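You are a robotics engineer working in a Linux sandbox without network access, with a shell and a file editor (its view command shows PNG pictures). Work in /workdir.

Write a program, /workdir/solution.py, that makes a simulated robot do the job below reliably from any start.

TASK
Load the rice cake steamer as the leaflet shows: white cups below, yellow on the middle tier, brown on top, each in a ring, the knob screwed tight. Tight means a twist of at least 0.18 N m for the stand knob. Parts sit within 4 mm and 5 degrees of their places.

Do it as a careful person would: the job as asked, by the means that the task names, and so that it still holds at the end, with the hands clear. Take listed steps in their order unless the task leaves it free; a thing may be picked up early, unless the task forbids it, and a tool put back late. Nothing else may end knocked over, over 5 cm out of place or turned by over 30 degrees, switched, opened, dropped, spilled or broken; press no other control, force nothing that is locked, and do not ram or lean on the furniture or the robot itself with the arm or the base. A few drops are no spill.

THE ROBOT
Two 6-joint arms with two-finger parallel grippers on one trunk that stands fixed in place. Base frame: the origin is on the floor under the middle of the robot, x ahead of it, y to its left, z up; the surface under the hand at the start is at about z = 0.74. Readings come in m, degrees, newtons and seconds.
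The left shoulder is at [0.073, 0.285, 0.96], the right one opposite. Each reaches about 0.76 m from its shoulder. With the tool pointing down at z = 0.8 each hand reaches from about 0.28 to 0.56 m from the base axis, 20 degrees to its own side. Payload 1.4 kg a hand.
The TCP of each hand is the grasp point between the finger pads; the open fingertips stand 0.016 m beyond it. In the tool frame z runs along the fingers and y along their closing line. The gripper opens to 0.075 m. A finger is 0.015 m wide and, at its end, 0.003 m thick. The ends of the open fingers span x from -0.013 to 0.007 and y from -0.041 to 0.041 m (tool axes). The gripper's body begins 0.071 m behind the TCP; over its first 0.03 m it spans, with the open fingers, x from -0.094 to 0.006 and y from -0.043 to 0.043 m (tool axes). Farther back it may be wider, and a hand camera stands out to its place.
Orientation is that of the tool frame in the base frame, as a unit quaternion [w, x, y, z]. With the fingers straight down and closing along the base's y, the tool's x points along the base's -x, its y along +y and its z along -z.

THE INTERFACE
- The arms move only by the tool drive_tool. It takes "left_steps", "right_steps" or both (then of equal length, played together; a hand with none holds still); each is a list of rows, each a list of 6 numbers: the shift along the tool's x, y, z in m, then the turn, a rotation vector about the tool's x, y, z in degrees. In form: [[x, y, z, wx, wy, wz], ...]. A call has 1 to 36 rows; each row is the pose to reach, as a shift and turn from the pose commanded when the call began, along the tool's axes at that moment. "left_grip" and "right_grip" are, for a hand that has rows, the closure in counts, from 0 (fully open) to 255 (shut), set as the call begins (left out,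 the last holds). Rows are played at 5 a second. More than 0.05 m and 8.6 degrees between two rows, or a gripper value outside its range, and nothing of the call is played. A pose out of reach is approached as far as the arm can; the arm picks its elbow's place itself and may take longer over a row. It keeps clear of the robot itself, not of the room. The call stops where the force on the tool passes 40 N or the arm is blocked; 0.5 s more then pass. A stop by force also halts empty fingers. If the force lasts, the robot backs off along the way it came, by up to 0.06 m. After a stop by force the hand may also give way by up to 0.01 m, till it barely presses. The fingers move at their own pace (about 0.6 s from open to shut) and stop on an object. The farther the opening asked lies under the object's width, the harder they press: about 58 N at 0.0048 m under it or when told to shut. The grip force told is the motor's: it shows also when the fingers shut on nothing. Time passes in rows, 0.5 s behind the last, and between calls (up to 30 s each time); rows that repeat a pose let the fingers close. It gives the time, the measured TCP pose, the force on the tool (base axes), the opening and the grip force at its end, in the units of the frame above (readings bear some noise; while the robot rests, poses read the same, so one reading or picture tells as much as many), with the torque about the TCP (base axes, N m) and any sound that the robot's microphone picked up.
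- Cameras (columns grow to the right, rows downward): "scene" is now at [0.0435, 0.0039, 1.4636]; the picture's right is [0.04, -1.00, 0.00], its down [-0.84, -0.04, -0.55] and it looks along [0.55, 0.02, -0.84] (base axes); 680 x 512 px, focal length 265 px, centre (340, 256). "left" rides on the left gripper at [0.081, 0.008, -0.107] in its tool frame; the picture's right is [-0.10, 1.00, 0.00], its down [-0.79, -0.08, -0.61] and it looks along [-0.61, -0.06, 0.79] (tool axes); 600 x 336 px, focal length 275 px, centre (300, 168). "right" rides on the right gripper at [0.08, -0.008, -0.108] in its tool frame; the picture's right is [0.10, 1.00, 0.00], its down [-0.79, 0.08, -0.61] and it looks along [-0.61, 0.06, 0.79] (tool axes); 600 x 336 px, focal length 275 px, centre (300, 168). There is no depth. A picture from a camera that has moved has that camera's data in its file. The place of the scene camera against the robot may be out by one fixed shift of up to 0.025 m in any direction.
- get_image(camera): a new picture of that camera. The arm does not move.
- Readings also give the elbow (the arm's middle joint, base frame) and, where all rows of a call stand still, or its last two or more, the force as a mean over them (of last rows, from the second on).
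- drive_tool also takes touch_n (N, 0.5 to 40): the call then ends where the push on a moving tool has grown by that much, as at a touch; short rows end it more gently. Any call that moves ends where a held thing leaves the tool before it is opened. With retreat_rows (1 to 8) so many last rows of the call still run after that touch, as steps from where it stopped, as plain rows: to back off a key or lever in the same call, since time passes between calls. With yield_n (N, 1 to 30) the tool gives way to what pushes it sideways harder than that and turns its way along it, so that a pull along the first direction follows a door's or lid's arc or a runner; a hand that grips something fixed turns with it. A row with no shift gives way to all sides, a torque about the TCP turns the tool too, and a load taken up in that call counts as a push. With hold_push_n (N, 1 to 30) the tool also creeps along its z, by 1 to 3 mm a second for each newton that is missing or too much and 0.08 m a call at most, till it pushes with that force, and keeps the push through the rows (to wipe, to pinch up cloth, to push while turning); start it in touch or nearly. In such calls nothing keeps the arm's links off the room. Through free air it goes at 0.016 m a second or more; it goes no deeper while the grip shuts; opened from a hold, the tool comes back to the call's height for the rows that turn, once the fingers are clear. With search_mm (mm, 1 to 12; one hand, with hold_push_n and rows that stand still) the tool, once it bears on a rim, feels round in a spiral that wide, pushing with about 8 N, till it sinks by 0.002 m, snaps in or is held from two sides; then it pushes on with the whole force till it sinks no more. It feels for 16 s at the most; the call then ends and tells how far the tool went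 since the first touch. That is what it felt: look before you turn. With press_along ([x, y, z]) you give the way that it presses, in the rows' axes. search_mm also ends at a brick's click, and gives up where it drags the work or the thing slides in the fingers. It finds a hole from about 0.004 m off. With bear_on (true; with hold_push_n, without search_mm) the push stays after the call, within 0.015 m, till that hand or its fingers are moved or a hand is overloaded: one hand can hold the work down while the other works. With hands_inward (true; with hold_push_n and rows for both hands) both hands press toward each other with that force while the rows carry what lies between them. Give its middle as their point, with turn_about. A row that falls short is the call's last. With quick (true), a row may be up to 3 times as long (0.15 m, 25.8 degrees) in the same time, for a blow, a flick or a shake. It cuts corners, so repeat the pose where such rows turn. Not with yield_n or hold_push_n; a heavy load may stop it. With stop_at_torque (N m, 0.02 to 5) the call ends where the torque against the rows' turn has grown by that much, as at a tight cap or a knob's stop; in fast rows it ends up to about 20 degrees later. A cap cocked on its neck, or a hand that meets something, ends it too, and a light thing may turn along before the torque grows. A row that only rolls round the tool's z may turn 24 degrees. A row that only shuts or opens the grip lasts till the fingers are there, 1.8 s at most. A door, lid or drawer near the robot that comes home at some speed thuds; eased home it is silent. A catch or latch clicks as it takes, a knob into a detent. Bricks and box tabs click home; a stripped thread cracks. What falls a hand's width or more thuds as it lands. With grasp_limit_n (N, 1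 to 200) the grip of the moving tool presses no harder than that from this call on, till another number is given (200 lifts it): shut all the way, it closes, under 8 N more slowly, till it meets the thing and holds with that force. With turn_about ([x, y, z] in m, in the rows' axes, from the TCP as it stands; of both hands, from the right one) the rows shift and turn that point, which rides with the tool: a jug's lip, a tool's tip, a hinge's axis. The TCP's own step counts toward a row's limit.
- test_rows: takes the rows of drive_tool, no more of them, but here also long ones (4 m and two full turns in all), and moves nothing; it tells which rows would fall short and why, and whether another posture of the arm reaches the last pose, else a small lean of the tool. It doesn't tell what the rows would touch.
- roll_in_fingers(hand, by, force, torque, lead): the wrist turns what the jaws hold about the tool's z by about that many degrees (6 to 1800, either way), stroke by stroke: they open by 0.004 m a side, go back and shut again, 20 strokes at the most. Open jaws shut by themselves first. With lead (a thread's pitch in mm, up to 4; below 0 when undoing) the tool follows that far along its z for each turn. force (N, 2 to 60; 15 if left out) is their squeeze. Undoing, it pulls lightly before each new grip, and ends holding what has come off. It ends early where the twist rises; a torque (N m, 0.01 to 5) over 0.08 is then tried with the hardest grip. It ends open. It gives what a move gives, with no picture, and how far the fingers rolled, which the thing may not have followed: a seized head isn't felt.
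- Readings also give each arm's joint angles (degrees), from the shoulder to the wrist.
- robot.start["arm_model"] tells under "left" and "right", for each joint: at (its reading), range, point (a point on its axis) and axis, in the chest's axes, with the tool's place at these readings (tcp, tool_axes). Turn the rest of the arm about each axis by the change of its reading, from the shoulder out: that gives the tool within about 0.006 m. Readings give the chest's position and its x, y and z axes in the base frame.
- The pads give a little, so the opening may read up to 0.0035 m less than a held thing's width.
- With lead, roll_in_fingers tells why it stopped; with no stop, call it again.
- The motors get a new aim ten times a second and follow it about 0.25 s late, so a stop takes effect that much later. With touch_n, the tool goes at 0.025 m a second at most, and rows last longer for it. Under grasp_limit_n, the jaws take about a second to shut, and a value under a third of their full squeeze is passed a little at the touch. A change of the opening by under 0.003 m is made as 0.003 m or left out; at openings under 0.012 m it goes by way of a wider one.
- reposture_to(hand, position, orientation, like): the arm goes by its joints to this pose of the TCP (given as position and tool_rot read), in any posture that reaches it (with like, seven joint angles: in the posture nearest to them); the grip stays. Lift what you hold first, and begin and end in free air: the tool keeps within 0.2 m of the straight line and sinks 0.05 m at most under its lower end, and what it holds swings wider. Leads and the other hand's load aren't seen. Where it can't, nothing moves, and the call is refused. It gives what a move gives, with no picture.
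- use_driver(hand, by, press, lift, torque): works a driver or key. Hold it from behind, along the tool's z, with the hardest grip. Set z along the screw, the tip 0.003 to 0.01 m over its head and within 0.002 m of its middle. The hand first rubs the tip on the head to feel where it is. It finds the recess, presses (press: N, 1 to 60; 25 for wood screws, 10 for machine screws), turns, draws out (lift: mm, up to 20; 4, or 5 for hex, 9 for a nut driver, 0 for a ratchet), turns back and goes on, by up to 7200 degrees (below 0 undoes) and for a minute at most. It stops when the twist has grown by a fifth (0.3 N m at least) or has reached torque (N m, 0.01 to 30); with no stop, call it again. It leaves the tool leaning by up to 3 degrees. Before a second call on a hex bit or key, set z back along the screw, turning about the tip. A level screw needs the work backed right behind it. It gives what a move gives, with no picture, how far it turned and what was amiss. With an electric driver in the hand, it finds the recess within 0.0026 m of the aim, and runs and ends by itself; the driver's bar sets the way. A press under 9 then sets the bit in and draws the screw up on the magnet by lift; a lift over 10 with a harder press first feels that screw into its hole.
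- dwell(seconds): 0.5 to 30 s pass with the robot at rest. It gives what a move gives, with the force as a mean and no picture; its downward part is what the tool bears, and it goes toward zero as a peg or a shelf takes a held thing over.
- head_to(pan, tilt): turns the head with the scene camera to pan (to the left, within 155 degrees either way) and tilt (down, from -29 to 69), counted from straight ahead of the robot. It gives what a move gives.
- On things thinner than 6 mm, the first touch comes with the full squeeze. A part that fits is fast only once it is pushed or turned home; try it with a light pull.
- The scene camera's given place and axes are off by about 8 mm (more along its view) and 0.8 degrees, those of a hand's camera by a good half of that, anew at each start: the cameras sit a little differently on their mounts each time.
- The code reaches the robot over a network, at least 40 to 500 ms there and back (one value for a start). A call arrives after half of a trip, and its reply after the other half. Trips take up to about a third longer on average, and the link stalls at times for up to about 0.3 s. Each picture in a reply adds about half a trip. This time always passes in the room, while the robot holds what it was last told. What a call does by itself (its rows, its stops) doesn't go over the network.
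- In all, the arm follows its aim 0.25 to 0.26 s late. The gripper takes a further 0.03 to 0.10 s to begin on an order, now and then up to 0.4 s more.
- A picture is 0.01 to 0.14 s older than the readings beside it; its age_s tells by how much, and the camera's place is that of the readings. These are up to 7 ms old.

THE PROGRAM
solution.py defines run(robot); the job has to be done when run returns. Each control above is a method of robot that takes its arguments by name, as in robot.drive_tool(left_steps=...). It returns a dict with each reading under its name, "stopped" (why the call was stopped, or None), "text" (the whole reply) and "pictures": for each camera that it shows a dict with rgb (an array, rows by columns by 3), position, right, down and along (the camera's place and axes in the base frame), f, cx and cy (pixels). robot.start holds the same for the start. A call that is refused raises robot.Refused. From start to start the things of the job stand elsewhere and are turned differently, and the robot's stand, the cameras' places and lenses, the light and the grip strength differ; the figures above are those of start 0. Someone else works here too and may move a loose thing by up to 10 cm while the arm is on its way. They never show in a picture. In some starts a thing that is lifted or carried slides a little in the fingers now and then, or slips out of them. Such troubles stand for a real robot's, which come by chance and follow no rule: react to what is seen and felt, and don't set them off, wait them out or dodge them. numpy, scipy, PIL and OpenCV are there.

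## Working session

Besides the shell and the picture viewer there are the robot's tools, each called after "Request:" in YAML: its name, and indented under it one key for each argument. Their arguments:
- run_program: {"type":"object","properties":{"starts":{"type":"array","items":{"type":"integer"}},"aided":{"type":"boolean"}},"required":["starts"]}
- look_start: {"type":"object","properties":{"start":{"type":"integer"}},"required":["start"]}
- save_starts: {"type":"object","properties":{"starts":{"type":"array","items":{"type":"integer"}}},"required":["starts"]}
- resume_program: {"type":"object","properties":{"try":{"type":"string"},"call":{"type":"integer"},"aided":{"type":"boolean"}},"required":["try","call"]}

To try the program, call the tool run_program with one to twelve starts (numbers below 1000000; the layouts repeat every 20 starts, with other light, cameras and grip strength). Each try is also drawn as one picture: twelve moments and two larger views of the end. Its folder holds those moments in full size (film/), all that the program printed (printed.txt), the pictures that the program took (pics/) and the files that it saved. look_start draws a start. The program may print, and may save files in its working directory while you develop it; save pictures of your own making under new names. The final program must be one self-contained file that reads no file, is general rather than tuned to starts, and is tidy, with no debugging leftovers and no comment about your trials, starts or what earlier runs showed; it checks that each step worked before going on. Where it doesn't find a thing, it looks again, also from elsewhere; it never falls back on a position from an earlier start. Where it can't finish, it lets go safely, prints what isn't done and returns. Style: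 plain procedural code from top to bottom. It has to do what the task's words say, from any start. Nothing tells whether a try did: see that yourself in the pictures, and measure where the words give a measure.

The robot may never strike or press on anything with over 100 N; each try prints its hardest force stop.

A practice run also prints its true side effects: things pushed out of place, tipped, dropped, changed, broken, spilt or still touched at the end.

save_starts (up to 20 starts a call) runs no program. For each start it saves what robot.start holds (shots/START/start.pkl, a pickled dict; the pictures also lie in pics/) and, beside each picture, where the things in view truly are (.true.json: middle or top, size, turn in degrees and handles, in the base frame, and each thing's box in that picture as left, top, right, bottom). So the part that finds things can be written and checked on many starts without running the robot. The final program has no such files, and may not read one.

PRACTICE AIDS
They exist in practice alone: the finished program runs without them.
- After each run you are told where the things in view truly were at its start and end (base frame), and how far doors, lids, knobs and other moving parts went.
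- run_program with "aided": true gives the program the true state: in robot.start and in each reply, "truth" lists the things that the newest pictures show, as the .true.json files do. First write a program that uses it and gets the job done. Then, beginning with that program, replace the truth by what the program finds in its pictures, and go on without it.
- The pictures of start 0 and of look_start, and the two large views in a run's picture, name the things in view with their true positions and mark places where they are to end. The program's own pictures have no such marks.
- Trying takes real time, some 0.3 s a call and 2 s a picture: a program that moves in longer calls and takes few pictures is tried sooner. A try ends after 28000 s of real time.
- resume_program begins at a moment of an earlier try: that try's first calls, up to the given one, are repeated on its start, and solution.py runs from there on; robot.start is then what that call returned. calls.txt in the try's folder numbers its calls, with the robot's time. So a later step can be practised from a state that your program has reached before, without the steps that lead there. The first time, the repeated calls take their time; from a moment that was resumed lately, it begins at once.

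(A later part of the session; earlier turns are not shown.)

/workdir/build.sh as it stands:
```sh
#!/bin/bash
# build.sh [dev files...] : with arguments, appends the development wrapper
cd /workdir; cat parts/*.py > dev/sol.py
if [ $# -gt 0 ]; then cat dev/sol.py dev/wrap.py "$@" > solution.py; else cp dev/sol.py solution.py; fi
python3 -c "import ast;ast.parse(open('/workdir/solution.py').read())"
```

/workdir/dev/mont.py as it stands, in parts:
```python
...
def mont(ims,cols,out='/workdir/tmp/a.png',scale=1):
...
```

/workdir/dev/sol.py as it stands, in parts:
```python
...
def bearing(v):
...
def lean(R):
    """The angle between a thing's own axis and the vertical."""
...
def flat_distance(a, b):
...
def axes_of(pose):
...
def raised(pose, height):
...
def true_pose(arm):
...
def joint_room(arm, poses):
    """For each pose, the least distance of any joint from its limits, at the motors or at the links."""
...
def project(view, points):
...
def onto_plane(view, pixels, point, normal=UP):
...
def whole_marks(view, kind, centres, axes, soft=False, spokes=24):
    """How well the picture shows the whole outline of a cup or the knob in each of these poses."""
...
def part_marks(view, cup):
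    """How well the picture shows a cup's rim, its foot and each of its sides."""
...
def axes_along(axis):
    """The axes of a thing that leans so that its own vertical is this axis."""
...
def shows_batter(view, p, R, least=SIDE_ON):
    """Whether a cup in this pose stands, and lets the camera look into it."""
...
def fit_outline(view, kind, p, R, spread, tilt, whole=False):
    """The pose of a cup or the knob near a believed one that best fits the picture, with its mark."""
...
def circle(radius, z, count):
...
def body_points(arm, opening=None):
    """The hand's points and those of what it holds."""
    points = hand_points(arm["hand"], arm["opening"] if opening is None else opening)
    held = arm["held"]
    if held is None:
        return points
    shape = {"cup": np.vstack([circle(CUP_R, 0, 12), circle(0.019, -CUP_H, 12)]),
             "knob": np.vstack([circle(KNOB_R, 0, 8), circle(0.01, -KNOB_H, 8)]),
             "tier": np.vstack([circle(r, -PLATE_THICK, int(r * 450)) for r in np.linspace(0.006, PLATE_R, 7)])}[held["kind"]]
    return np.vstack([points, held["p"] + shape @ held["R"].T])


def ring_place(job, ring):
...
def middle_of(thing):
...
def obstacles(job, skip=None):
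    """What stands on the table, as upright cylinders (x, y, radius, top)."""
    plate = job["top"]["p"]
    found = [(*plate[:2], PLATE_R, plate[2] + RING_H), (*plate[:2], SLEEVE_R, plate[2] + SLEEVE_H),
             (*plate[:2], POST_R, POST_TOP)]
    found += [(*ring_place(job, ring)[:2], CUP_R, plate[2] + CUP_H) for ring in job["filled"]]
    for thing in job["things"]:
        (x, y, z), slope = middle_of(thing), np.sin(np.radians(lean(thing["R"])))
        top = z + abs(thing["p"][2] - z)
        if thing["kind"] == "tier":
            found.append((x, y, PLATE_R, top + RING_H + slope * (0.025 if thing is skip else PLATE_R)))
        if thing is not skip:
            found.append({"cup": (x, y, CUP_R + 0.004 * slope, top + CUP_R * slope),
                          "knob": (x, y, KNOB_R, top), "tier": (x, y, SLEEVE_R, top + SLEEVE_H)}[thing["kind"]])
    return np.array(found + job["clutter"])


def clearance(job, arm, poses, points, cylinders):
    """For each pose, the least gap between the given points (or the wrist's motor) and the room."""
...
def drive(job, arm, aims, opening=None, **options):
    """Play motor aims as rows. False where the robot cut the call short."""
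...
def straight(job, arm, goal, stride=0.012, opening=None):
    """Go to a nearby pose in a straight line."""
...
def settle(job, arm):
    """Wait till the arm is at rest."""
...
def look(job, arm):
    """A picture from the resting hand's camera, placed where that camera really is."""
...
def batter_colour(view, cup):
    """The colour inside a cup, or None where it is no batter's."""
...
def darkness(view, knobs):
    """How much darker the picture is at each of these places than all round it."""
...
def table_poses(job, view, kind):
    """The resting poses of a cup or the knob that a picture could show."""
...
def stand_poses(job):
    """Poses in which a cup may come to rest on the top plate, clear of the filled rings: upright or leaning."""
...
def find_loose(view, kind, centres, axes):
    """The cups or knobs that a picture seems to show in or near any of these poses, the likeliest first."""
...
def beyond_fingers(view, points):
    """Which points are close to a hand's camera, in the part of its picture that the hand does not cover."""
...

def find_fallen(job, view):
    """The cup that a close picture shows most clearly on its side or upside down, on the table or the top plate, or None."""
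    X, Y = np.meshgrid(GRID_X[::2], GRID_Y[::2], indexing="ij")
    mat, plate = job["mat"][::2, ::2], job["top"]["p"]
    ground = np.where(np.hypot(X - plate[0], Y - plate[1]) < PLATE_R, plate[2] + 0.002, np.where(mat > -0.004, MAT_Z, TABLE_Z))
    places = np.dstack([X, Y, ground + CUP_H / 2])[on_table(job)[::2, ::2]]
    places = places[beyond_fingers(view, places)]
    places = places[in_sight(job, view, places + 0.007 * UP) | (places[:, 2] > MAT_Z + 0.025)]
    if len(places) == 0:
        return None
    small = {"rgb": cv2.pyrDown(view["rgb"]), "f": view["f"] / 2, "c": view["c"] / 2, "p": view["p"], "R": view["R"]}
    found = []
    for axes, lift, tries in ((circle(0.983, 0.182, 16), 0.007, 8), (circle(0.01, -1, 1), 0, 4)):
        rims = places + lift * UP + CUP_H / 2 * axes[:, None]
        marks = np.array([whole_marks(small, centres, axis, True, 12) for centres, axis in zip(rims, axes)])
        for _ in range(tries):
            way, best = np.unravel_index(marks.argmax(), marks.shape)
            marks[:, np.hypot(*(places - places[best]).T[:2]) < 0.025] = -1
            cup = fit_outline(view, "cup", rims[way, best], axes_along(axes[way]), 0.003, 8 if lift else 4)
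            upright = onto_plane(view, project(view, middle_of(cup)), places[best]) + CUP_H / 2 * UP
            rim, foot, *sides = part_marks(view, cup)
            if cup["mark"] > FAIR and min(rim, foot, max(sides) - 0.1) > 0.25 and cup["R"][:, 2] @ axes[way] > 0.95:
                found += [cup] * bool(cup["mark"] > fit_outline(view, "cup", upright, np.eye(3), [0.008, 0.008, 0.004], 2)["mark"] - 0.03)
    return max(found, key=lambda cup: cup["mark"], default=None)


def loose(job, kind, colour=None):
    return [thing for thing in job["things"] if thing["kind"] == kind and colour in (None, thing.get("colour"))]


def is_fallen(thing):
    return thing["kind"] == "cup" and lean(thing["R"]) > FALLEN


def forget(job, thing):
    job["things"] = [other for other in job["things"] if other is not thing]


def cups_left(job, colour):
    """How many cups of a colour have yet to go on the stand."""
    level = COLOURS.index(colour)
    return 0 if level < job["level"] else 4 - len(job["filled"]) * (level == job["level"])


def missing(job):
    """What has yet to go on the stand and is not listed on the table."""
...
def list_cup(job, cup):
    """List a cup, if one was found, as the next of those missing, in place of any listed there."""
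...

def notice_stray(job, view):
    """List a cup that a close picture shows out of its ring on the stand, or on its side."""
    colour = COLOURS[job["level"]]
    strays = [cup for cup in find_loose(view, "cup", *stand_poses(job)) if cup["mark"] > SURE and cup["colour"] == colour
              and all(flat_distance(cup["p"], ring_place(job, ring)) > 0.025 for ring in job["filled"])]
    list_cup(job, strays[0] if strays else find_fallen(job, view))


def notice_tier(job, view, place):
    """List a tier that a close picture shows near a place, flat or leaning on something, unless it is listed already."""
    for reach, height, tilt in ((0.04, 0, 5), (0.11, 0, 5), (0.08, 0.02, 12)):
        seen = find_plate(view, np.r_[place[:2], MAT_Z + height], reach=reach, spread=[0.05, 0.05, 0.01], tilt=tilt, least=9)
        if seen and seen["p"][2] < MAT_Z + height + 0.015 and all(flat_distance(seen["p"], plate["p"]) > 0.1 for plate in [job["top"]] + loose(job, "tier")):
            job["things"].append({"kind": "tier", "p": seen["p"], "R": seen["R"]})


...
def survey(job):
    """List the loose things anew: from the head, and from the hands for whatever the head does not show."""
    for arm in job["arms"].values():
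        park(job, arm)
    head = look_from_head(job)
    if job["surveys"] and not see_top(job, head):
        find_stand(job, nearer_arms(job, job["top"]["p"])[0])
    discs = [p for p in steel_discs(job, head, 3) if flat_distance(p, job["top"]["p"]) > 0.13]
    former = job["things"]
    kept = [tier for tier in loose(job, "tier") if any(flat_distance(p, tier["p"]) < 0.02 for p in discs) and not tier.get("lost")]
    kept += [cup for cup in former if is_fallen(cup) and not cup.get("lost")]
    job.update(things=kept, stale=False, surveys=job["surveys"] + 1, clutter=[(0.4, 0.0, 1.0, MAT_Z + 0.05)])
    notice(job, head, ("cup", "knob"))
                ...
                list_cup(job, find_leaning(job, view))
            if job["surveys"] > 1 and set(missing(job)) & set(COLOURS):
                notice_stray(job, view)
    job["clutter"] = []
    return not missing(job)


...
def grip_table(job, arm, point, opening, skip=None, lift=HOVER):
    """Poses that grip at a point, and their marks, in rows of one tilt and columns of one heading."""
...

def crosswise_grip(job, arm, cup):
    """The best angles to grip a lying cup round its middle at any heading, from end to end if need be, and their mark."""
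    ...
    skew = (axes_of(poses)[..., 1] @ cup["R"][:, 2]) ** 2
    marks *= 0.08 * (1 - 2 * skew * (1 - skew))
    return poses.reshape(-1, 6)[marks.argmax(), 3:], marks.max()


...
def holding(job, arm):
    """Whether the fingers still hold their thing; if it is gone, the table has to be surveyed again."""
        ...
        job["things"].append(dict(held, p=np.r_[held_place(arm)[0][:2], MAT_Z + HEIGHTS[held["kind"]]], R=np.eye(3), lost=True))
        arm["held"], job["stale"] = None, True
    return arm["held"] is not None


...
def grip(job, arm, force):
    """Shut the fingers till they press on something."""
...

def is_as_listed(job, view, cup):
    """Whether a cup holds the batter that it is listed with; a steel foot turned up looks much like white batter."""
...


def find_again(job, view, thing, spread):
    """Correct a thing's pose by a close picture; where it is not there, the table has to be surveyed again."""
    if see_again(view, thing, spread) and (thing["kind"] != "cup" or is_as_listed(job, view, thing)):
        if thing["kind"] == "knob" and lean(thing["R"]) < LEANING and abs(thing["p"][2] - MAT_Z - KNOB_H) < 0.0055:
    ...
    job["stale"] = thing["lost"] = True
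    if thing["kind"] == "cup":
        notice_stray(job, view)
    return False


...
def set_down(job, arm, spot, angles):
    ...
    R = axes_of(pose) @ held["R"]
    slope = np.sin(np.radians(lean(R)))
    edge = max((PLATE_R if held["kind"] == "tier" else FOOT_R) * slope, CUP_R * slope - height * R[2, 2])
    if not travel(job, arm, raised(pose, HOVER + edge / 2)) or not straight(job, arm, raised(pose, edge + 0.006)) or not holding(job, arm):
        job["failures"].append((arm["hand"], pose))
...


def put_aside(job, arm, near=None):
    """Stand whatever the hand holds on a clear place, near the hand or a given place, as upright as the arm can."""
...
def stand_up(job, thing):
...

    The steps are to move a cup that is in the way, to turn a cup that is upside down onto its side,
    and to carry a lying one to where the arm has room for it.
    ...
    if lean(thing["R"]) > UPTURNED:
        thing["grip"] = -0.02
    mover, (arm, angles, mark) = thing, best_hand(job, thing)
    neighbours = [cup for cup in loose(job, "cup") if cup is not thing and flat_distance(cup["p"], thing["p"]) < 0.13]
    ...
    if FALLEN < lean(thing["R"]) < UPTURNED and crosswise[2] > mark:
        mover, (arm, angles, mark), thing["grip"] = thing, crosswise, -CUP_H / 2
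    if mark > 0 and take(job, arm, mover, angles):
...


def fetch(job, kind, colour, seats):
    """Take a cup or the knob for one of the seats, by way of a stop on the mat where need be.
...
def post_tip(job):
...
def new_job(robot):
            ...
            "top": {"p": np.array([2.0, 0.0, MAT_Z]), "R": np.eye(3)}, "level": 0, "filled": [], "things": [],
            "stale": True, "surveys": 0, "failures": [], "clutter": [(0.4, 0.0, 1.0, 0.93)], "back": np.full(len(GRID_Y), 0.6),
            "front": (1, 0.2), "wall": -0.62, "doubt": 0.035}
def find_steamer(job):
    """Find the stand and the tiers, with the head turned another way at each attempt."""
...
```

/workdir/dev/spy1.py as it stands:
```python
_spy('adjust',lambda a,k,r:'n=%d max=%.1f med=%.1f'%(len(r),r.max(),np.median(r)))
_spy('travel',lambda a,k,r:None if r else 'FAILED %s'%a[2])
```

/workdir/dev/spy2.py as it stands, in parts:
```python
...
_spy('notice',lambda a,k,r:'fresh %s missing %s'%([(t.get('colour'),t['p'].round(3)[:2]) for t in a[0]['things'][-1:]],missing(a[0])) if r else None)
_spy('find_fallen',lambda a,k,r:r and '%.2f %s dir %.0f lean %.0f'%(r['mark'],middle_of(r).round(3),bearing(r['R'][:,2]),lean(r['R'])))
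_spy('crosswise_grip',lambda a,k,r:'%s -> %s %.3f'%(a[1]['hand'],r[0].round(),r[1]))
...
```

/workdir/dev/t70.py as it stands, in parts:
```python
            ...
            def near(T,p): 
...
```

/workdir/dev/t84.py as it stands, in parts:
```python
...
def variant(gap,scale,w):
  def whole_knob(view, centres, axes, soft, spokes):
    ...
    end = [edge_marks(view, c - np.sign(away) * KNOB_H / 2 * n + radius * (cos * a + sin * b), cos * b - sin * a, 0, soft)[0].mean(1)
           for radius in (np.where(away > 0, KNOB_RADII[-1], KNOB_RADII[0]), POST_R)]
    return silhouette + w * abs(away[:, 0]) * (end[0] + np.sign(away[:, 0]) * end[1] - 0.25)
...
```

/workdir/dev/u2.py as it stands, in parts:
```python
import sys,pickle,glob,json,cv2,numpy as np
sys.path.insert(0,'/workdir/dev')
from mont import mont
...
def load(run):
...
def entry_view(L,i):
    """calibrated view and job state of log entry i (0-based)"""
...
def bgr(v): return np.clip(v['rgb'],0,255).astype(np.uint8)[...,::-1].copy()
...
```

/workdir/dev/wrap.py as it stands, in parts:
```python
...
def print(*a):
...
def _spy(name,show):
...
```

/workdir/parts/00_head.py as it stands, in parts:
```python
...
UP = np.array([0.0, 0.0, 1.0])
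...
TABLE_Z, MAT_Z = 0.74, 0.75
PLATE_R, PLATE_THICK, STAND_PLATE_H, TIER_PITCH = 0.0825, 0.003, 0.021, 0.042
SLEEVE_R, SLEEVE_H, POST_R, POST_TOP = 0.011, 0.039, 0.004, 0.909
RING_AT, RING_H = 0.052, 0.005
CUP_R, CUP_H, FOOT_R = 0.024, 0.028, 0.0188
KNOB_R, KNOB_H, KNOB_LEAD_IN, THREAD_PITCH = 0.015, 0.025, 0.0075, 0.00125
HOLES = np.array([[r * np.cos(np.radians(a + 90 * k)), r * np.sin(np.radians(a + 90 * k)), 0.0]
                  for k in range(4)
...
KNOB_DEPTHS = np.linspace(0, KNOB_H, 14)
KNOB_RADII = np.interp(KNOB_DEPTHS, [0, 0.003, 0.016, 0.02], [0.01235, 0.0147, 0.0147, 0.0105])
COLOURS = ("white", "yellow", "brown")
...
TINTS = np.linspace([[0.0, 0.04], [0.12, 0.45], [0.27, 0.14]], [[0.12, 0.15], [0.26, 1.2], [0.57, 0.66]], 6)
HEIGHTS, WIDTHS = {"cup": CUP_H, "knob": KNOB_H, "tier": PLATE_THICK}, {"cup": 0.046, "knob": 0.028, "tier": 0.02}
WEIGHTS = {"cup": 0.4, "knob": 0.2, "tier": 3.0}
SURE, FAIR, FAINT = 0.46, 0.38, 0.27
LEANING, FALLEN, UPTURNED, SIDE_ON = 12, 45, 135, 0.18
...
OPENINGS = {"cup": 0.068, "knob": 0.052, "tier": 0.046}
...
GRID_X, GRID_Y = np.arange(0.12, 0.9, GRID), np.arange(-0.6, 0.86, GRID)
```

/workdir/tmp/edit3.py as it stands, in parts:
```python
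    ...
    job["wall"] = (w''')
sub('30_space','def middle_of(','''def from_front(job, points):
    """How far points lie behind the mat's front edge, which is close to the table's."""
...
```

```bash
cd /workdir; cat > /tmp/e.py <<'EOF'
import sys
sys.path.insert(0,'/workdir/dev'); from ed import *
sub('00_head','''KNOB_R, KNOB_H, KNOB_LEAD_IN, THREAD_PITCH = 0.015, 0.025, 0.0075, 0.00125
''','''KNOB_R, KNOB_H, HUB_R, KNOB_LEAD_IN, THREAD_PITCH = 0.015, 0.025, 0.0105, 0.0075, 0.00125
''')
sub('00_head','0.0147, 0.0147, 0.0105])','0.0147, 0.0147, HUB_R])')
sub('00_head','''HEIGHTS, WIDTHS = {"cup": CUP_H, "knob": KNOB_H, "tier": PLATE_THICK}, {"cup": 0.046, "knob": 0.028, "tier": 0.02}
''','''HEIGHTS = {"cup": CUP_H, "knob": KNOB_H, "tier": PLATE_THICK}
RADII = {"cup": (CUP_R, FOOT_R), "knob": (KNOB_R, HUB_R), "tier": (PLATE_R, PLATE_R)}
WIDTHS = {"cup": 0.046, "knob": 0.028, "tier": 0.02}
''')
sub('25_rims','np.where(away > 0, KNOB_RADII[-1], KNOB_RADII[0])','np.where(away > 0, HUB_R, KNOB_RADII[0])')
cut('30_space','''    shape = {"cup": np.vstack([circle(CUP_R''','''    return np.vstack([points, held["p"]''','''    (upper, lower), height = RADII[held["kind"]], HEIGHTS[held["kind"]]
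    shape = np.vstack([circle(r, -height, int(r * 450)) for r in np.linspace(0.006, PLATE_R, 7)] if held["kind"] == "tier"
                      else [circle(upper, 0, 12), circle(lower, -height, 12)])
''')
cut('30_space','''        top = z + abs(thing["p"][2] - z)''','''    return np.array(found + job["clutter"])''','''        radius, top = RADII[thing["kind"]][0], z + abs(thing["p"][2] - z)
        if thing["kind"] == "tier":
            found.append((x, y, radius, top + RING_H + slope * (0.025 if thing is skip else radius)))
        if thing is not skip:
            found.append((x, y, SLEEVE_R, top + SLEEVE_H) if thing["kind"] == "tier" else (x, y, radius + 0.004 * slope, top + radius * slope))
''')
sub('55_find','def find_fallen(job, view):','def find_fallen_cup(job, view):')
sub('55_find','whole_marks(small, centres, axis, True, 12)','whole_marks(small, "cup", centres, axis, True, 12)')
cut('55_find','''            upright = onto_plane(view, project(view, middle_of(cup))''','''def loose(job''','''            rim, foot, *sides = part_marks(view, cup)
            if cup["mark"] > FAIR and min(rim, foot, max(sides) - 0.1) > 0.25 and cup["R"][:, 2] @ axes[way] > 0.95:
                upright = onto_plane(view, project(view, middle_of(cup)), places[best]) + CUP_H / 2 * UP
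                if cup["mark"] > fit_outline(view, "cup", upright, np.eye(3), [0.008, 0.008, 0.004], 2)["mark"] - 0.03:
                    found.append(cup)
    return max(found, key=lambda cup: cup["mark"], default=None)


def find_fallen_knob(job, view):
    """The knob, if a close picture shows it much more clearly on its side or upside down than upright, or None."""
    places = table_poses(job, view, "knob")[0]
    places = places[beyond_fingers(view, places)]
    dark = darkness(view, places) if len(places) else np.zeros(1)
    if dark.max() < 0.3:
        return None
    patch = (dark > 0.7 * dark.max()) & (np.hypot(*(places - places[dark.argmax()]).T[:2]) < 0.025)
    middle, spread = places[patch].mean(0) - (KNOB_H / 2 - 0.001) * UP, [0.003, 0.003, 0.001]
    upright, *fallen = [fit_outline(view, "knob", middle + KNOB_H / 2 * axis, axes_along(axis), spread, 9, whole=True)
                        for axis in np.vstack([UP, circle(0.01, -1, 1), circle(0.99, 0.14, 8)])]
    knob = max(fallen, key=lambda fit: fit["mark"])
    return knob if is_fallen(knob) and knob["mark"] > max(FAIR, upright["mark"] + 0.07) else None


''')
sub('55_find','''    return thing["kind"] == "cup" and lean(thing["R"]) > FALLEN''','''    return lean(thing["R"]) > FALLEN''')
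cut('55_find','def notice_stray(job, view):','def notice_tier','''def notice_stray(job, view, kind):
    """List a cup or the knob that a close picture shows fallen over, or a cup out of its ring on the stand."""
    if kind == "cup":
        strays = [cup for cup in find_loose(view, "cup", *stand_poses(job))
                  if cup["mark"] > SURE and cup["colour"] == COLOURS[job["level"]]
                  and all(flat_distance(cup["p"], ring_place(job, ring)) > 0.025 for ring in job["filled"])]
        list_cup(job, strays[0] if strays else find_fallen_cup(job, view))
    elif kind == "knob":
        knob = find_fallen_knob(job, view)
        if knob is not None:
            job["things"] = [thing for thing in job["things"] if thing["kind"] != "knob"] + [knob]


''')
sub('55_find','''    kept += [cup for cup in former if is_fallen(cup) and not cup.get("lost")]''','''    kept += [thing for thing in former if is_fallen(thing) and not thing.get("lost")]''')
sub('55_find','''            if job["surveys"] > 1 and set(missing(job)) & set(COLOURS):
                notice_stray(job, view)
''','''            if job["surveys"] > 1 and missing(job):
                notice_stray(job, view, "cup" if missing(job)[0] in COLOURS else missing(job)[0])
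''')
cut('60_plan','def crosswise_grip(job, arm, cup):','    marks *= 0.08','''def crosswise_grip(job, arm, thing):
    """The best angles to grip a lying thing round its middle at any heading, from end to end if need be, and their mark."""
    poses, marks = grip_table(job, arm, middle_of(thing), OPENINGS[thing["kind"]], thing)
    skew = (axes_of(poses)[..., 1] @ thing["R"][:, 2]) ** 2
''')
sub('70_cups','''        arm["held"], job["stale"] = None, True
''','''        job["dropped"].add(held["kind"])
        arm["held"], job["stale"] = None, True
''')
cut('70_cups','def is_as_listed(job, view, cup):','def find_again','''def is_as_listed(job, view, thing):
    """Whether a thing that seems to stand does so, and a cup holds the batter that it is listed with.

    After a drop, a fallen knob can pass for a standing one, and a cup's steel foot for white batter.
    """
    if thing["kind"] == "knob" and "knob" in job["dropped"] and not is_fallen(thing):
        return find_fallen_knob(job, view) is None
    if thing["kind"] != "cup" or not shows_batter(view, thing["p"], thing["R"], 0.3):
        return True
    doubtful = "cup" in job["dropped"] and thing["colour"] == "white" and thing["mark"] < 0.6
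    fallen = find_fallen_cup(job, view) if doubtful else None
    return batter_colour(view, thing) in (None, thing["colour"]) and (fallen is None or flat_distance(fallen["p"], thing["p"]) > 0.03)


''')
sub('70_cups','''(thing["kind"] != "cup" or is_as_listed(job, view, thing))''','''is_as_listed(job, view, thing)''')
sub('70_cups','''    if thing["kind"] == "cup":
        notice_stray(job, view)
''','''    notice_stray(job, view, thing["kind"])
''')
sub('70_cups','''    slope = np.sin(np.radians(lean(R)))
    edge = max((PLATE_R if held["kind"] == "tier" else FOOT_R) * slope, CUP_R * slope - height * R[2, 2])
''','''    upper, lower = np.sin(np.radians(lean(R))) * np.array(RADII[held["kind"]])
    edge = max(lower, upper - height * R[2, 2])
''')
sub('70_cups','''        thing["grip"] = -0.02
''','''        thing["grip"] = -0.7 * HEIGHTS[thing["kind"]]
''')
sub('70_cups','thing, crosswise, -CUP_H / 2','thing, crosswise, -HEIGHTS[thing["kind"]] / 2')
sub('70_cups','to turn a cup that is upside down onto its side','to turn a thing that is upside down onto its side')
sub('90_run','"failures": [], ','"failures": [], "dropped": set(), ')
sub('/workdir/dev/spy2.py',"_spy('find_fallen',","for _n in ('find_fallen_cup','find_fallen_knob'): _spy(_n,")
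EOF
python3 /tmp/e.py; ./build.sh; cd dev; cat > t85.py <<'EOF'
from u2 import *
D=pickle.load(open('/workdir/tmp/knobs.pkl','rb'));Ls={}
for run,c,v,T in D:
    if run not in Ls: Ls={run:load(run)}
    v,job=entry_view(Ls[run],c-1)
    k=find_fallen_knob(job,v)
    if k or T['tilt']>5: print(run,c,T['tilt'],k and ('%.2f'%k['mark'],round(lean(k['R'])),round(bearing(k['R'][:,2])),((middle_of(k)-T['centre'])*1000).round(1)))
EOF
time python3 t85.py
```

```text
036_start90 581 82 ('0.61', 82, 10, array([ 0.9,  1.5, -0.5]))
036_start90 585 82 None
036_start90 592 82 ('0.48', 81, 8, array([ 0.5,  0.8, -0.6]))
036_start90 595 82 ('0.60', 82, 8, array([ 0.6,  2.1, -0.6]))
036_start90 598 82 ('0.43', 85, 11, array([0.1, 0.5, 0.2]))
036_start90 754 82 ('0.62', 82, 7, array([ 0.1,  1.7, -0.5]))
036_start90 773 82 ('0.62', 83, 10, array([ 0. ,  0.8, -0.5]))
036_start90 863 82 ('0.57', 83, 6, array([-0.6,  2.2, -0.3]))
040_start22 61 82 ('0.56', 83, -74, array([-0.5, -1. , -0.1]))
040_start22 67 82 ('0.50', 63, -72, array([-1.8, -0.4, -4.4]))
040_start22 70 82 ('0.46', 91, -75, array([-2.2,  0.2,  1.3]))
040_start22 73 82 ('0.43', 80, -76, array([-1.4, -0.7, -0.9]))
040_start51 60 180 None
040_start51 63 180 ('0.61', 176, -23, array([-1.5,  0.5,  1.5]))
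040_start51 66 180 ('0.56', 174, 35, array([-0.6,  0.8,  1.4]))
real	1m23.463s
user	1m34.390s
sys	0m1.635s
```

```bash
cd /workdir/dev; cat > t86.py <<'EOF'
from u2 import *
D=pickle.load(open('/workdir/tmp/knobs.pkl','rb'));ims=[]
for run,c,v,T in D:
    if (run,c) in (('036_start90',585),('040_start51',60),('040_start22',61),('040_start22',48)):
        v,job=entry_view(load(run),c-1);p=np.array(T['centre'])+[0,0,0.012]
        places=table_poses(job,v,'knob')[0];near=np.hypot(*(places-p).T[:2])<0.02
        b=beyond_fingers(v,places);d=darkness(v,places[b])
        print(run,c,project(v,p),near.sum(),(near&b).sum(),darkness(v,p[None]),d.max(),places[b][d.argmax()],p)
        im=bgr(v);cv2.circle(im,tuple(map(int,project(v,places[b][d.argmax()]))),3,(0,0,255));ims.append(im)
mont(ims,2)
EOF
python3 t86.py; python3 tr.py 036_start90 500 600 | grep knob
```

```text
036_start90 585 [308.4173 186.8907] 312 0 [0.57] 1.0 [0.29  0.204 0.775] [0.372 0.185 0.776]
040_start22 48 [310.0049 116.253 ] 311 311 [0.5275] 0.59626585 [0.228 0.178 0.775] [0.236 0.182 0.774]
040_start22 61 [311.0782 132.4633] 316 316 [0.4933] 0.65478134 [0.236 0.146 0.775] [0.243 0.151 0.776]
040_start51 60 [311.3136 103.7064] 311 311 [0.5742] 0.7224486 [0.16  0.212 0.77 ] [0.324 0.194 0.774]
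501 drive l 6 948.0 [0.4635, 0.0544, 0.945] 0.0293 11.7 [('stand knob', (0.47, 0.061, 0.928), 5)] []
503 drive l 5 951.3 [0.4616, 0.054, 0.944] 0.0293 12.3 [('stand knob', (0.468, 0.061, 0.928), 4)] []
504 drive l 5 952.9 [0.4656, 0.0517, 0.9455] 0.0293 12.6 [('stand knob', (0.472, 0.059, 0.929), 5)] []
506 drive l 7 956.6 [0.4642, 0.0514, 0.9358] 0.0293 11.7 [('stand knob', (0.471, 0.06, 0.921), 1)] []
507 drive l 7 958.7 [0.4707, 0.047, 0.9315] 0.0293 12.5 [('stand knob', (0.476, 0.058, 0.918), 28)] []
511 drive l 6 963.0 [0.4652, 0.055, 0.9562] 0.0293 11.8 [('stand knob', (0.468, 0.063, 0.94), 33)] []
514 drive l 7 966.4 [0.463, 0.0537, 0.9515] 0.0293 12.0 [('stand knob', (0.47, 0.063, 0.932), 17)] []
518 drive l 7 973.5 [0.4645, 0.0524, 0.9392] 0.0293 12.6 [('stand knob', (0.471, 0.062, 0.922), 18)] []
519 drive l 7 975.6 [0.4684, 0.0491, 0.9337] 0.0293 12.3 [('stand knob', (0.473, 0.058, 0.917), 29)] []
524 drive l 6 981.0 [0.4632, 0.0529, 0.962] 0.0293 12.3 [('stand knob', (0.469, 0.063, 0.943), 31)] []
527 drive l 6 984.4 [0.4666, 0.0531, 0.948] 0.0293 12.6 [('stand knob', (0.47, 0.062, 0.932), 37)] []
530 drive l 5 989.3 [0.4623, 0.0524, 0.948] 0.0293 12.0 [('stand knob', (0.466, 0.063, 0.932), 38)] []
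531 drive l 5 991.0 [0.4661, 0.0522, 0.9493] 0.0293 12.6 [('stand knob', (0.469, 0.061, 0.933), 37)] []
532 drive l 7 993.0 [0.4673, 0.0508, 0.9391] 0.0293 12.8 [('stand knob', (0.47, 0.061, 0.925), 43)] []
533 drive l 7 995.0 [0.4726, 0.0466, 0.9275] 0.0293 12.9 [('stand knob', (0.476, 0.057, 0.914), 48)] []
536 drive l 6 998.2 [0.4662, 0.0547, 0.9599] 0.0293 13.0 [('stand knob', (0.468, 0.063, 0.944), 47)] []
539 drive l 6 1001.4 [0.4612, 0.0544, 0.9457] 0.0293 12.9 [('stand knob', (0.465, 0.067, 0.933), 53)] []
540 drive l 5 1003.1 [0.4601, 0.0553, 0.9466] 0.0293 12.8 [('stand knob', (0.463, 0.066, 0.933), 53)] []
541 drive l 5 1004.7 [0.4586, 0.0569, 0.9461] 0.0293 13.3 [('stand knob', (0.461, 0.068, 0.932), 54)] []
542 drive l 5 1006.4 [0.4618, 0.0548, 0.9475] 0.0293 12.9 [('stand knob', (0.464, 0.065, 0.933), 53)] []
543 drive l 7 1008.4 [0.4621, 0.0541, 0.9337] 0.0293 12.8 [('stand knob', (0.465, 0.065, 0.922), 54)] []
548 drive l 6 1014.8 [0.4628, 0.0563, 0.956] 0.0293 12.5 [('stand knob', (0.465, 0.066, 0.941), 54)] []
551 drive l 6 1018.0 [0.4686, 0.0558, 0.9444] 0.0293 12.4 [('stand knob', (0.471, 0.066, 0.932), 55)] []
552 drive l 7 1020.0 [0.4683, 0.0543, 0.933] 0.0293 12.7 [('stand knob', (0.471, 0.066, 0.922), 59)] []
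553 drive l 7 1022.1 [0.471, 0.0528, 0.9303] 0.0293 12.0 [('stand knob', (0.473, 0.065, 0.921), 71)] []
560 drive l 6 1029.8 [0.4697, 0.056, 0.9559] 0.0289 12.3 [('stand knob', (0.47, 0.066, 0.945), 79)] []
563 drive l 5 1032.8 [0.4707, 0.0569, 0.9762] 0.0289 11.5 [('stand knob', (0.472, 0.067, 0.967), 78)] []
564 drive l 9 1035.2 [0.396, 0.1077, 0.987] 0.0289 11.6 [('stand knob', (0.396, 0.115, 0.978), 79)] []
567 drive l 9 1039.0 [0.4599, 0.0568, 0.9539] 0.0289 12.2 [('stand knob', (0.461, 0.067, 0.947), 83)] []
570 drive l 5 1042.1 [0.4605, 0.057, 0.9694] 0.0289 11.3 [('stand knob', (0.461, 0.067, 0.962), 83)] []
571 drive l 10 1044.7 [0.3949, 0.1069, 0.9835] 0.0289 11.3 [('stand knob', (0.394, 0.115, 0.976), 83)] []
574 drive l 15 1052.2 [0.3788, 0.1845, 0.8136] 0.0289 11.3 [('stand knob', (0.38, 0.19, 0.814), 95)] []
575 drive l 7 1054.2 [0.3788, 0.1841, 0.7747] 0.0289 11.9 [('stand knob', (0.38, 0.19, 0.775), 95)] []
576 drive l 7 1056.3 [0.375, 0.1851, 0.768] 0.0289 11.6 [('stand knob', (0.376, 0.191, 0.769), 96)] []
577 drive l 4 1057.7 [0.3778, 0.1788, 0.771] 0.0521 0.1 [('stand knob', (0.372, 0.185, 0.764), 82)] []
```

View /workdir/tmp/a.png

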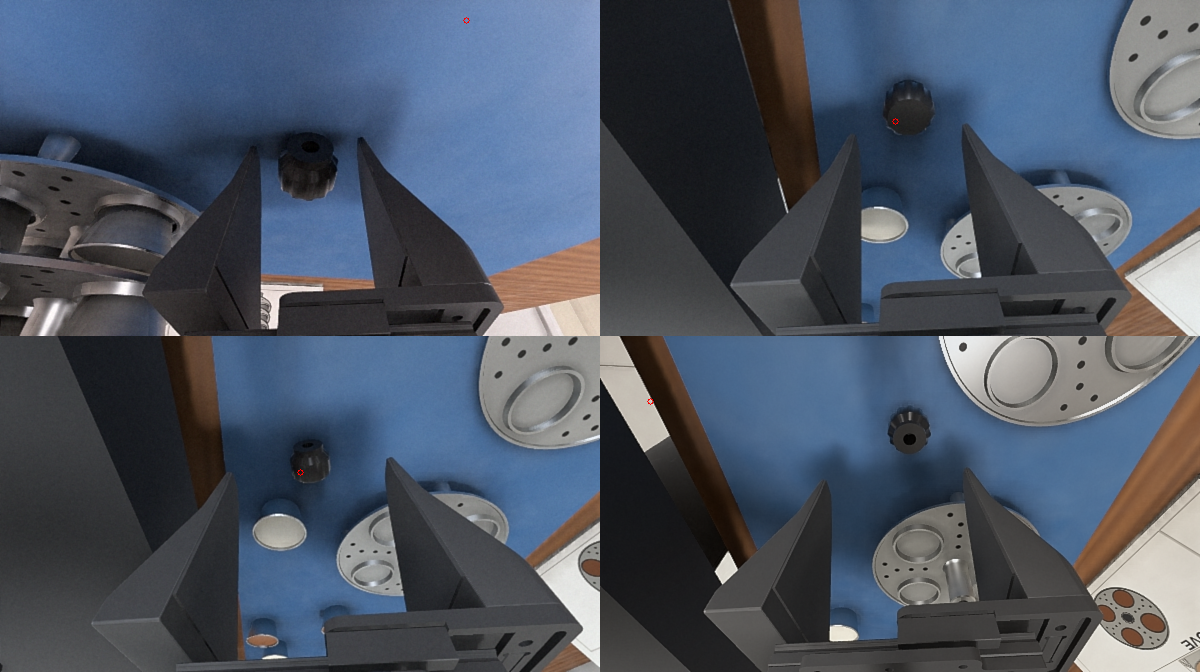

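```bash
cd /workdir; cat > /tmp/e.py <<'EOF'
import sys
sys.path.insert(0,'/workdir/dev'); from ed import *
cut('55_find','''    places = table_poses(job, view, "knob")[0]''','def loose(job','''    found = []
    for seen in find_loose(view, "knob", *table_poses(job, view, "knob"))[:2]:
        ground = MAT_Z if job["mat"][abs(GRID_X - seen["p"][0]).argmin(), abs(GRID_Y - seen["p"][1]).argmin()] > -0.004 else TABLE_Z
        middle = onto_plane(view, project(view, middle_of(seen)), UP * (ground + KNOB_H / 2 + 0.001))
        upright, *fallen = [fit_outline(view, "knob", middle + KNOB_H / 2 * axis, axes_along(axis), [0.004, 0.004, 0.001], 9, whole=True)
                            for axis in np.vstack([UP, circle(0.01, -1, 1), circle(0.99, 0.14, 8)])]
        found += [knob for knob in fallen if is_fallen(knob) and knob["mark"] > max(FAIR, upright["mark"] + 0.07)]
    return max(found, key=lambda knob: knob["mark"], default=None)


''')
EOF
python3 /tmp/e.py; ./build.sh; cd dev; time python3 t85.py
```

```text
036_start90 581 82 ('0.61', 82, 9, array([ 0.9,  1.5, -0.5]))
036_start90 585 82 ('0.52', 83, 8, array([-0.7, -0.3, -0.3]))
036_start90 592 82 ('0.48', 82, 10, array([ 0.3,  1.5, -0.5]))
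036_start90 595 82 ('0.60', 82, 8, array([ 0.5,  2.1, -0.6]))
036_start90 598 82 ('0.43', 89, 7, array([-0.7,  1. ,  1. ]))
036_start90 754 82 ('0.62', 82, 8, array([ 0.1,  1.7, -0.5]))
036_start90 773 82 ('0.62', 83, 10, array([-0. ,  0.8, -0.3]))
036_start90 863 82 ('0.57', 83, 6, array([-0.6,  2.2, -0.3]))
040_start22 61 82 ('0.56', 83, -75, array([-0.5, -1. , -0.2]))
040_start22 67 82 ('0.50', 89, -77, array([-1.5,  0.7,  0.9]))
040_start22 70 82 ('0.46', 91, -75, array([-2.4,  0.3,  2. ]))
040_start22 73 82 ('0.43', 80, -76, array([-1.4, -0.7, -0.8]))
040_start51 60 180 ('0.66', 177, -84, array([-1.6,  0.7,  1.4]))
040_start51 63 180 ('0.61', 175, -27, array([-1.3,  0.4,  1.4]))
040_start51 66 180 ('0.51', 178, -9, array([-1.2, -0. ,  1.5]))
real	1m58.977s
user	2m10.523s
sys	0m1.681s
```

```bash
cd /workdir; cat > dev/e18.py <<'EOF'
_CAP=1000
def _tk(arm): return [(t['centre'],t['tilt']) for t in arm['reply'].get('truth',[]) if 'knob' in t['name']]
def dev_main(robot):
    job=new_job(robot)
    print('cal',find_steamer(job));survey(job)
    for n in range(4):
        got=fetch(job,'knob',None,lambda job:{'post':post_tip(job)})
        if got is None: print('no knob',len(_LOG));break
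        arm=got[0];look(job,arm);settle(job,arm);print('fetched',len(_LOG),_tk(arm))
        if n==3: put_aside(job,arm);break
        pose=raised(true_pose(arm),0.01)
        for dt,ds in (((35,0),(-35,0),(0,35),(0,-35),(25,0),(-25,0)),((0,40),(0,-40),(0,30),(0,-30)),((-45,0),(45,0),(0,25),(0,-25)))[n]:
            g=pose+[0,0,0,0,dt,ds]
            if joint_room(arm,g)>0 and -40<g[4]<58 and clearance(job,arm,g[None],body_points(arm),obstacles(job))[0]>0.01: straight(job,arm,g);break
        drive(job,arm,[arm['aim']]*4,opening=0.04)
        grip(job,arm,30);holding(job,arm)
        print('drop',len(_LOG),_tk(arm))
EOF
./build.sh dev/spy1.py dev/spy2.py dev/cap.py dev/e18.py
```

```text
(no output)
```

Request:
run_program:
  starts: [22,47,33,51,60]
  aided: true

```text
start 22: the program ran to its end; ended at 941 s after 350 calls; force stops 0; side effects: cups knob on the floor; picture: runs/041_start22/film.png
truly, at the start (base frame, m): steamer stand middle [0.365, 0.053, 0.829], turned -90.0 degrees; white batter cup middle [0.232, -0.249, 0.764], turned -62.0 degrees; white batter cup middle [0.224, 0.08, 0.764], turned -98.0 degrees; white batter cup middle [0.44, -0.172, 0.764], turned 90.0 degrees; white batter cup middle [0.446, -0.275, 0.764], turned -169.0 degrees; steamer tier middle [0.42, 0.253, 0.771], turned -70.0 degrees; yellow batter cup middle [0.472, -0.363, 0.764], turned -91.0 degrees; yellow batter cup middle [0.345, -0.332, 0.764], turned 90.0 degrees; yellow batter cup middle [0.344, -0.404, 0.754], turned 22.0 degrees; yellow batter cup middle [0.348, -0.228, 0.764], turned 132.0 degrees; steamer tier middle [0.27, 0.388, 0.771], turned -50.0 degrees; brown batter cup middle [0.213, -0.367, 0.764], turned -13.0 degrees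; brown batter cup middle [0.316, -0.118, 0.764], turned 178.0 degrees; brown batter cup middle [0.47, -0.093, 0.764], turned 175.0 degrees; brown batter cup middle [0.21, -0.167, 0.764], turned -144.0 degrees; stand knob middle [0.236, 0.182, 0.762], turned -102.0 degrees
truly, at the end (base frame, m): steamer stand middle [0.365, 0.053, 0.829], turned -90.0 degrees; white batter cup middle [0.224, 0.08, 0.764], turned -98.0 degrees; white batter cup middle [0.44, -0.172, 0.764], turned 90.0 degrees; white batter cup middle [0.446, -0.275, 0.764], turned -169.0 degrees; steamer tier middle [0.42, 0.253, 0.771], turned -70.0 degrees; yellow batter cup middle [0.472, -0.363, 0.764], turned -91.0 degrees; yellow batter cup middle [0.344, -0.404, 0.754], turned 22.0 degrees; yellow batter cup middle [0.348, -0.228, 0.764], turned 132.0 degrees; steamer tier middle [0.27, 0.388, 0.771], turned -50.0 degrees; brown batter cup middle [0.316, -0.118, 0.764], turned 178.0 degrees; brown batter cup middle [0.47, -0.093, 0.764], turned 175.0 degrees; blue prep board middle [0.345, 0.053, 0.745], turned -90.0 degrees
cal True
fetched 62 [([0.238, 0.182, 0.808], 0)]
drop 65 [([0.24, 0.165, 0.762], 0)]
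fetched 82 [([0.241, 0.165, 0.808], 0)]
drop 87 [([0.299, 0.092, 0.014], 82)]
no knob 350

start 47: the program ran to its end; ended at 645 s after 324 calls; force stops 1, the hardest at 40 N; side effects: none; picture: runs/041_start47/film.png
truly, at the start (base frame, m): steamer stand middle [0.418, 0.158, 0.829], turned -90.0 degrees; white batter cup middle [0.302, -0.147, 0.764], turned 90.0 degrees; white batter cup middle [0.256, 0.081, 0.764], turned -1.0 degrees; white batter cup middle [0.492, -0.068, 0.764], turned 90.0 degrees; white batter cup middle [0.492, -0.148, 0.764], turned 90.0 degrees; steamer tier middle [0.474, 0.357, 0.771], turned -70.0 degrees; yellow batter cup middle [0.474, -0.236, 0.764], turned -161.0 degrees; yellow batter cup middle [0.397, -0.227, 0.764], turned 90.0 degrees; yellow batter cup middle [0.397, -0.067, 0.764], turned 90.0 degrees; yellow batter cup middle [0.397, -0.147, 0.764], turned 90.0 degrees; steamer tier middle [0.324, 0.493, 0.771], turned -50.0 degrees; brown batter cup middle [0.276, -0.219, 0.764], turned -139.0 degrees; brown batter cup middle [0.255, 0.162, 0.764], turned 141.0 degrees; brown batter cup middle [0.492, 0.012, 0.764], turned 90.0 degrees; brown batter cup middle [0.283, -0.075, 0.764], turned -5.0 degrees; stand knob middle [0.256, 0.332, 0.762], turned -179.0 degrees
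truly, at the end (base frame, m): steamer stand middle [0.488, 0.141, 0.829], turned -90.0 degrees; white batter cup middle [0.302, -0.147, 0.764], turned 90.0 degrees; white batter cup middle [0.256, 0.081, 0.764], turned -1.0 degrees; white batter cup middle [0.492, -0.068, 0.764], turned 90.0 degrees; white batter cup middle [0.492, -0.148, 0.764], turned 90.0 degrees; steamer tier middle [0.474, 0.357, 0.771], turned -70.0 degrees; yellow batter cup middle [0.474, -0.236, 0.764], turned -161.0 degrees; yellow batter cup middle [0.397, -0.227, 0.764], turned 90.0 degrees; yellow batter cup middle [0.397, -0.067, 0.764], turned 90.0 degrees; yellow batter cup middle [0.397, -0.147, 0.764], turned 90.0 degrees; steamer tier middle [0.324, 0.493, 0.771], turned -50.0 degrees; brown batter cup middle [0.276, -0.219, 0.764], turned -139.0 degrees; brown batter cup middle [0.255, 0.162, 0.764], turned 141.0 degrees; brown batter cup middle [0.493, 0.012, 0.764], turned 90.0 degrees; brown batter cup middle [0.283, -0.075, 0.764], turned -5.0 degrees; stand knob middle [0.334, 0.217, 0.762], turned -129.0 degrees
cal True
fetched 55 [([0.259, 0.331, 0.809], 0)]
drop 58 [([0.254, 0.314, 0.762], 0)]
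fetched 74 [([0.256, 0.314, 0.807], 0)]
drop 77 [([0.237, 0.311, 0.764], 82)]
fetched 194 [([0.333, 0.287, 0.807], 0)]
drop 197 [([0.297, 0.312, 0.762], 180)]
fetched 319 [([0.347, 0.22, 0.807], 0)]

start 33: the program ran to its end; ended at 1001 s after 504 calls; force stops 0; side effects: cups knob is still touched; picture: runs/041_start33/film.png
truly, at the start (base frame, m): steamer stand middle [0.415, 0.103, 0.829], turned -90.0 degrees; white batter cup middle [0.325, -0.214, 0.764], turned -162.0 degrees; white batter cup middle [0.353, -0.039, 0.764], turned -111.0 degrees; white batter cup middle [0.5, -0.132, 0.764], turned 161.0 degrees; white batter cup middle [0.252, -0.2, 0.764], turned 163.0 degrees; steamer tier middle [0.47, 0.303, 0.771], turned -70.0 degrees; yellow batter cup middle [0.53, -0.271, 0.764], turned 12.0 degrees; yellow batter cup middle [0.436, -0.252, 0.764], turned -33.0 degrees; yellow batter cup middle [0.421, -0.349, 0.754], turned 73.0 degrees; yellow batter cup middle [0.395, -0.178, 0.764], turned -78.0 degrees; steamer tier middle [0.32, 0.438, 0.771], turned -50.0 degrees; brown batter cup middle [0.249, -0.294, 0.764], turned 107.0 degrees; brown batter cup middle [0.29, 0.188, 0.764], turned -104.0 degrees; brown batter cup middle [0.542, -0.049, 0.764], turned -37.0 degrees; brown batter cup middle [0.3, -0.122, 0.764], turned 90.0 degrees; stand knob middle [0.284, 0.262, 0.762], turned 138.0 degrees
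truly, at the end (base frame, m): steamer stand middle [0.415, 0.103, 0.829], turned -90.0 degrees; white batter cup middle [0.325, -0.214, 0.764], turned -162.0 degrees; white batter cup middle [0.353, -0.039, 0.764], turned -111.0 degrees; white batter cup middle [0.5, -0.132, 0.764], turned 161.0 degrees; white batter cup middle [0.252, -0.2, 0.764], turned 163.0 degrees; steamer tier middle [0.47, 0.303, 0.771], turned -70.0 degrees; yellow batter cup middle [0.53, -0.271, 0.764], turned 12.0 degrees; yellow batter cup middle [0.436, -0.252, 0.764], turned -32.0 degrees; yellow batter cup middle [0.421, -0.349, 0.754], turned 73.0 degrees; yellow batter cup middle [0.395, -0.178, 0.764], turned -78.0 degrees; steamer tier middle [0.32, 0.438, 0.771], turned -50.0 degrees; brown batter cup middle [0.249, -0.294, 0.764], turned 107.0 degrees; brown batter cup middle [0.29, 0.188, 0.764], turned -104.0 degrees; brown batter cup middle [0.542, -0.049, 0.764], turned -37.0 degrees; brown batter cup middle [0.3, -0.122, 0.764], turned 90.0 degrees; stand knob middle [0.451, -0.074, 0.805], turned -94.0 degrees
cal True
fetched 55 [([0.287, 0.262, 0.808], 0)]
drop 58 [([0.282, 0.273, 0.762], 0)]
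fetched 82 [([0.344, 0.238, 0.806], 1)]
drop 85 [([0.342, 0.176, 0.762], 180)]
fetched 176 [([0.285, 0.032, 0.808], 0)]
drop 179 [([0.331, 0.053, 0.762], 180)]
ost':post_tip(job)})
  File "solution.py", line 1782, in fetch
    if any(stand_up(job, thing) for thing in things if is_fallen(thing)):
       ~~~^^^^^^^^^^^^^^^^^^^^^^^^^^^^^^^^^^^^^^^^^^^^^^^^^^^^^^^^^^^^^^
  File "solution.py", line 1782, in <genexpr>
    if any(stand_up(job, thing) for thing in things if is_fallen(thing)):
           ~~~~~~~~^^^^^^^^^^^^
  File "solution.py", line 1764, in stand_up
    see_held(arm, look(job, arm))
                  ~~~~^^^^^^^^^^
  File "solution.py", line 924, in look
    settle(job, arm)
    ~~~~~~^^^^^^^^^^
  File "solution.py", line 917, in settle
    take_readings(job, job["robot"].dwell(seconds=0.5))
    ~~~~~~~~~~~~~^^^^^^^^^^^^^^^^^^^^^^^^^^^^^^^^^^^^^^
  File "solution.py", line 2206, in take_readings
    if reply['time_s']>_CAP: raise SystemError('time cap')
                             ^^^^^^^^^^^^^^^^^^^^^^^^^^^^^
SystemError: time cap

start 51: the program ran to its end; ended at 990 s after 484 calls; force stops 0; side effects: none; picture: runs/041_start51/film.png
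truly, at the start (base frame, m): steamer stand middle [0.378, 0.058, 0.829], turned 5.0 degrees; white batter cup middle [0.23, -0.235, 0.764], turned -84.0 degrees; white batter cup middle [0.253, -0.069, 0.764], turned 91.0 degrees; white batter cup middle [0.418, -0.169, 0.764], turned 167.0 degrees; white batter cup middle [0.485, -0.224, 0.764], turned -85.0 degrees; steamer tier middle [0.415, 0.28, 0.771], turned -69.0 degrees; yellow batter cup middle [0.472, -0.297, 0.764], turned 88.0 degrees; yellow batter cup middle [0.354, -0.306, 0.764], turned 91.0 degrees; yellow batter cup middle [0.35, -0.146, 0.764], turned 91.0 degrees; yellow batter cup middle [0.352, -0.226, 0.764], turned 91.0 degrees; steamer tier middle [0.262, 0.412, 0.771], turned -49.0 degrees; brown batter cup middle [0.259, -0.309, 0.764], turned 91.0 degrees; brown batter cup middle [0.216, 0.063, 0.764], turned -149.0 degrees; brown batter cup middle [0.443, -0.064, 0.764], turned 91.0 degrees; brown batter cup middle [0.201, -0.167, 0.764], turned 10.0 degrees; stand knob middle [0.258, 0.205, 0.762], turned -124.0 degrees
truly, at the end (base frame, m): steamer stand middle [0.378, 0.058, 0.829], turned 5.0 degrees; white batter cup middle [0.23, -0.235, 0.764], turned -84.0 degrees; white batter cup middle [0.253, -0.069, 0.764], turned 91.0 degrees; white batter cup middle [0.418, -0.169, 0.764], turned 167.0 degrees; white batter cup middle [0.485, -0.224, 0.764], turned -85.0 degrees; steamer tier middle [0.415, 0.28, 0.771], turned -69.0 degrees; yellow batter cup middle [0.472, -0.297, 0.764], turned 88.0 degrees; yellow batter cup middle [0.354, -0.307, 0.764], turned 91.0 degrees; yellow batter cup middle [0.35, -0.147, 0.764], turned 91.0 degrees; yellow batter cup middle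 [0.352, -0.227, 0.764], turned 91.0 degrees; steamer tier middle [0.262, 0.412, 0.771], turned -49.0 degrees; brown batter cup middle [0.259, -0.309, 0.764], turned 91.0 degrees; brown batter cup middle [0.216, 0.062, 0.764], turned -149.0 degrees; brown batter cup middle [0.443, -0.064, 0.764], turned 91.0 degrees; brown batter cup middle [0.201, -0.167, 0.764], turned 10.0 degrees; stand knob middle [0.263, 0.169, 0.764], turned -56.0 degrees
cal True
fetched 55 [([0.257, 0.205, 0.807], 0)]
drop 58 [([0.249, 0.216, 0.762], 0)]
fetched 75 [([0.251, 0.216, 0.809], 0)]
drop 78 [([0.238, 0.214, 0.764], 82)]
no knob 484

start 60: the program ran to its end; ended at 1004 s after 443 calls; force stops 0; side effects: cups knob on the floor; picture: runs/041_start60/film.png
truly, at the start (base frame, m): steamer stand middle [0.515, -0.004, 0.829], turned -89.0 degrees; white batter cup middle [0.414, -0.317, 0.764], turned -163.0 degrees; white batter cup middle [0.489, -0.157, 0.764], turned 21.0 degrees; white batter cup middle [0.594, -0.228, 0.764], turned 91.0 degrees; white batter cup middle [0.596, -0.308, 0.764], turned 91.0 degrees; steamer tier middle [0.566, 0.197, 0.771], turned -69.0 degrees; yellow batter cup middle [0.598, -0.416, 0.764], turned -60.0 degrees; yellow batter cup middle [0.514, -0.413, 0.764], turned 53.0 degrees; yellow batter cup middle [0.517, -0.233, 0.764], turned 30.0 degrees; yellow batter cup middle [0.501, -0.31, 0.764], turned 91.0 degrees; steamer tier middle [0.419, 0.411, 0.771], turned -5.0 degrees; brown batter cup middle [0.365, -0.408, 0.764], turned 99.0 degrees; brown batter cup middle [0.37, 0.029, 0.764], turned 85.0 degrees; brown batter cup middle [0.593, -0.148, 0.764], turned 91.0 degrees; brown batter cup middle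 [0.37, -0.235, 0.764], turned -164.0 degrees; stand knob middle [0.351, -0.075, 0.762], turned 66.0 degrees
truly, at the end (base frame, m): steamer stand middle [0.515, -0.004, 0.829], turned -89.0 degrees; white batter cup middle [0.414, -0.317, 0.764], turned -163.0 degrees; white batter cup middle [0.489, -0.157, 0.764], turned 21.0 degrees; white batter cup middle [0.594, -0.228, 0.764], turned 91.0 degrees; white batter cup middle [0.596, -0.308, 0.764], turned 91.0 degrees; steamer tier middle [0.566, 0.197, 0.771], turned -69.0 degrees; yellow batter cup middle [0.598, -0.416, 0.764], turned -60.0 degrees; yellow batter cup middle [0.517, -0.233, 0.764], turned 30.0 degrees; yellow batter cup middle [0.501, -0.31, 0.764], turned 91.0 degrees; steamer tier middle [0.419, 0.411, 0.771], turned -5.0 degrees; brown batter cup middle [0.365, -0.408, 0.764], turned 99.0 degrees; brown batter cup middle [0.37, 0.029, 0.764], turned 85.0 degrees; brown batter cup middle [0.593, -0.148, 0.764], turned 91.0 degrees; brown batter cup middle [0.37, -0.235, 0.764], turned -164.0 degrees; blue prep board middle [0.495, -0.005, 0.745], turned -89.0 degrees
cal True
fetched 82 [([0.352, -0.076, 0.806], 0)]
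drop 85 [([0.398, -0.022, 0.762], 180)]
fetched 212 [([0.407, 0.152, 0.811], 1)]
drop 215 [([0.128, 1.492, 0.014], 82)]
```

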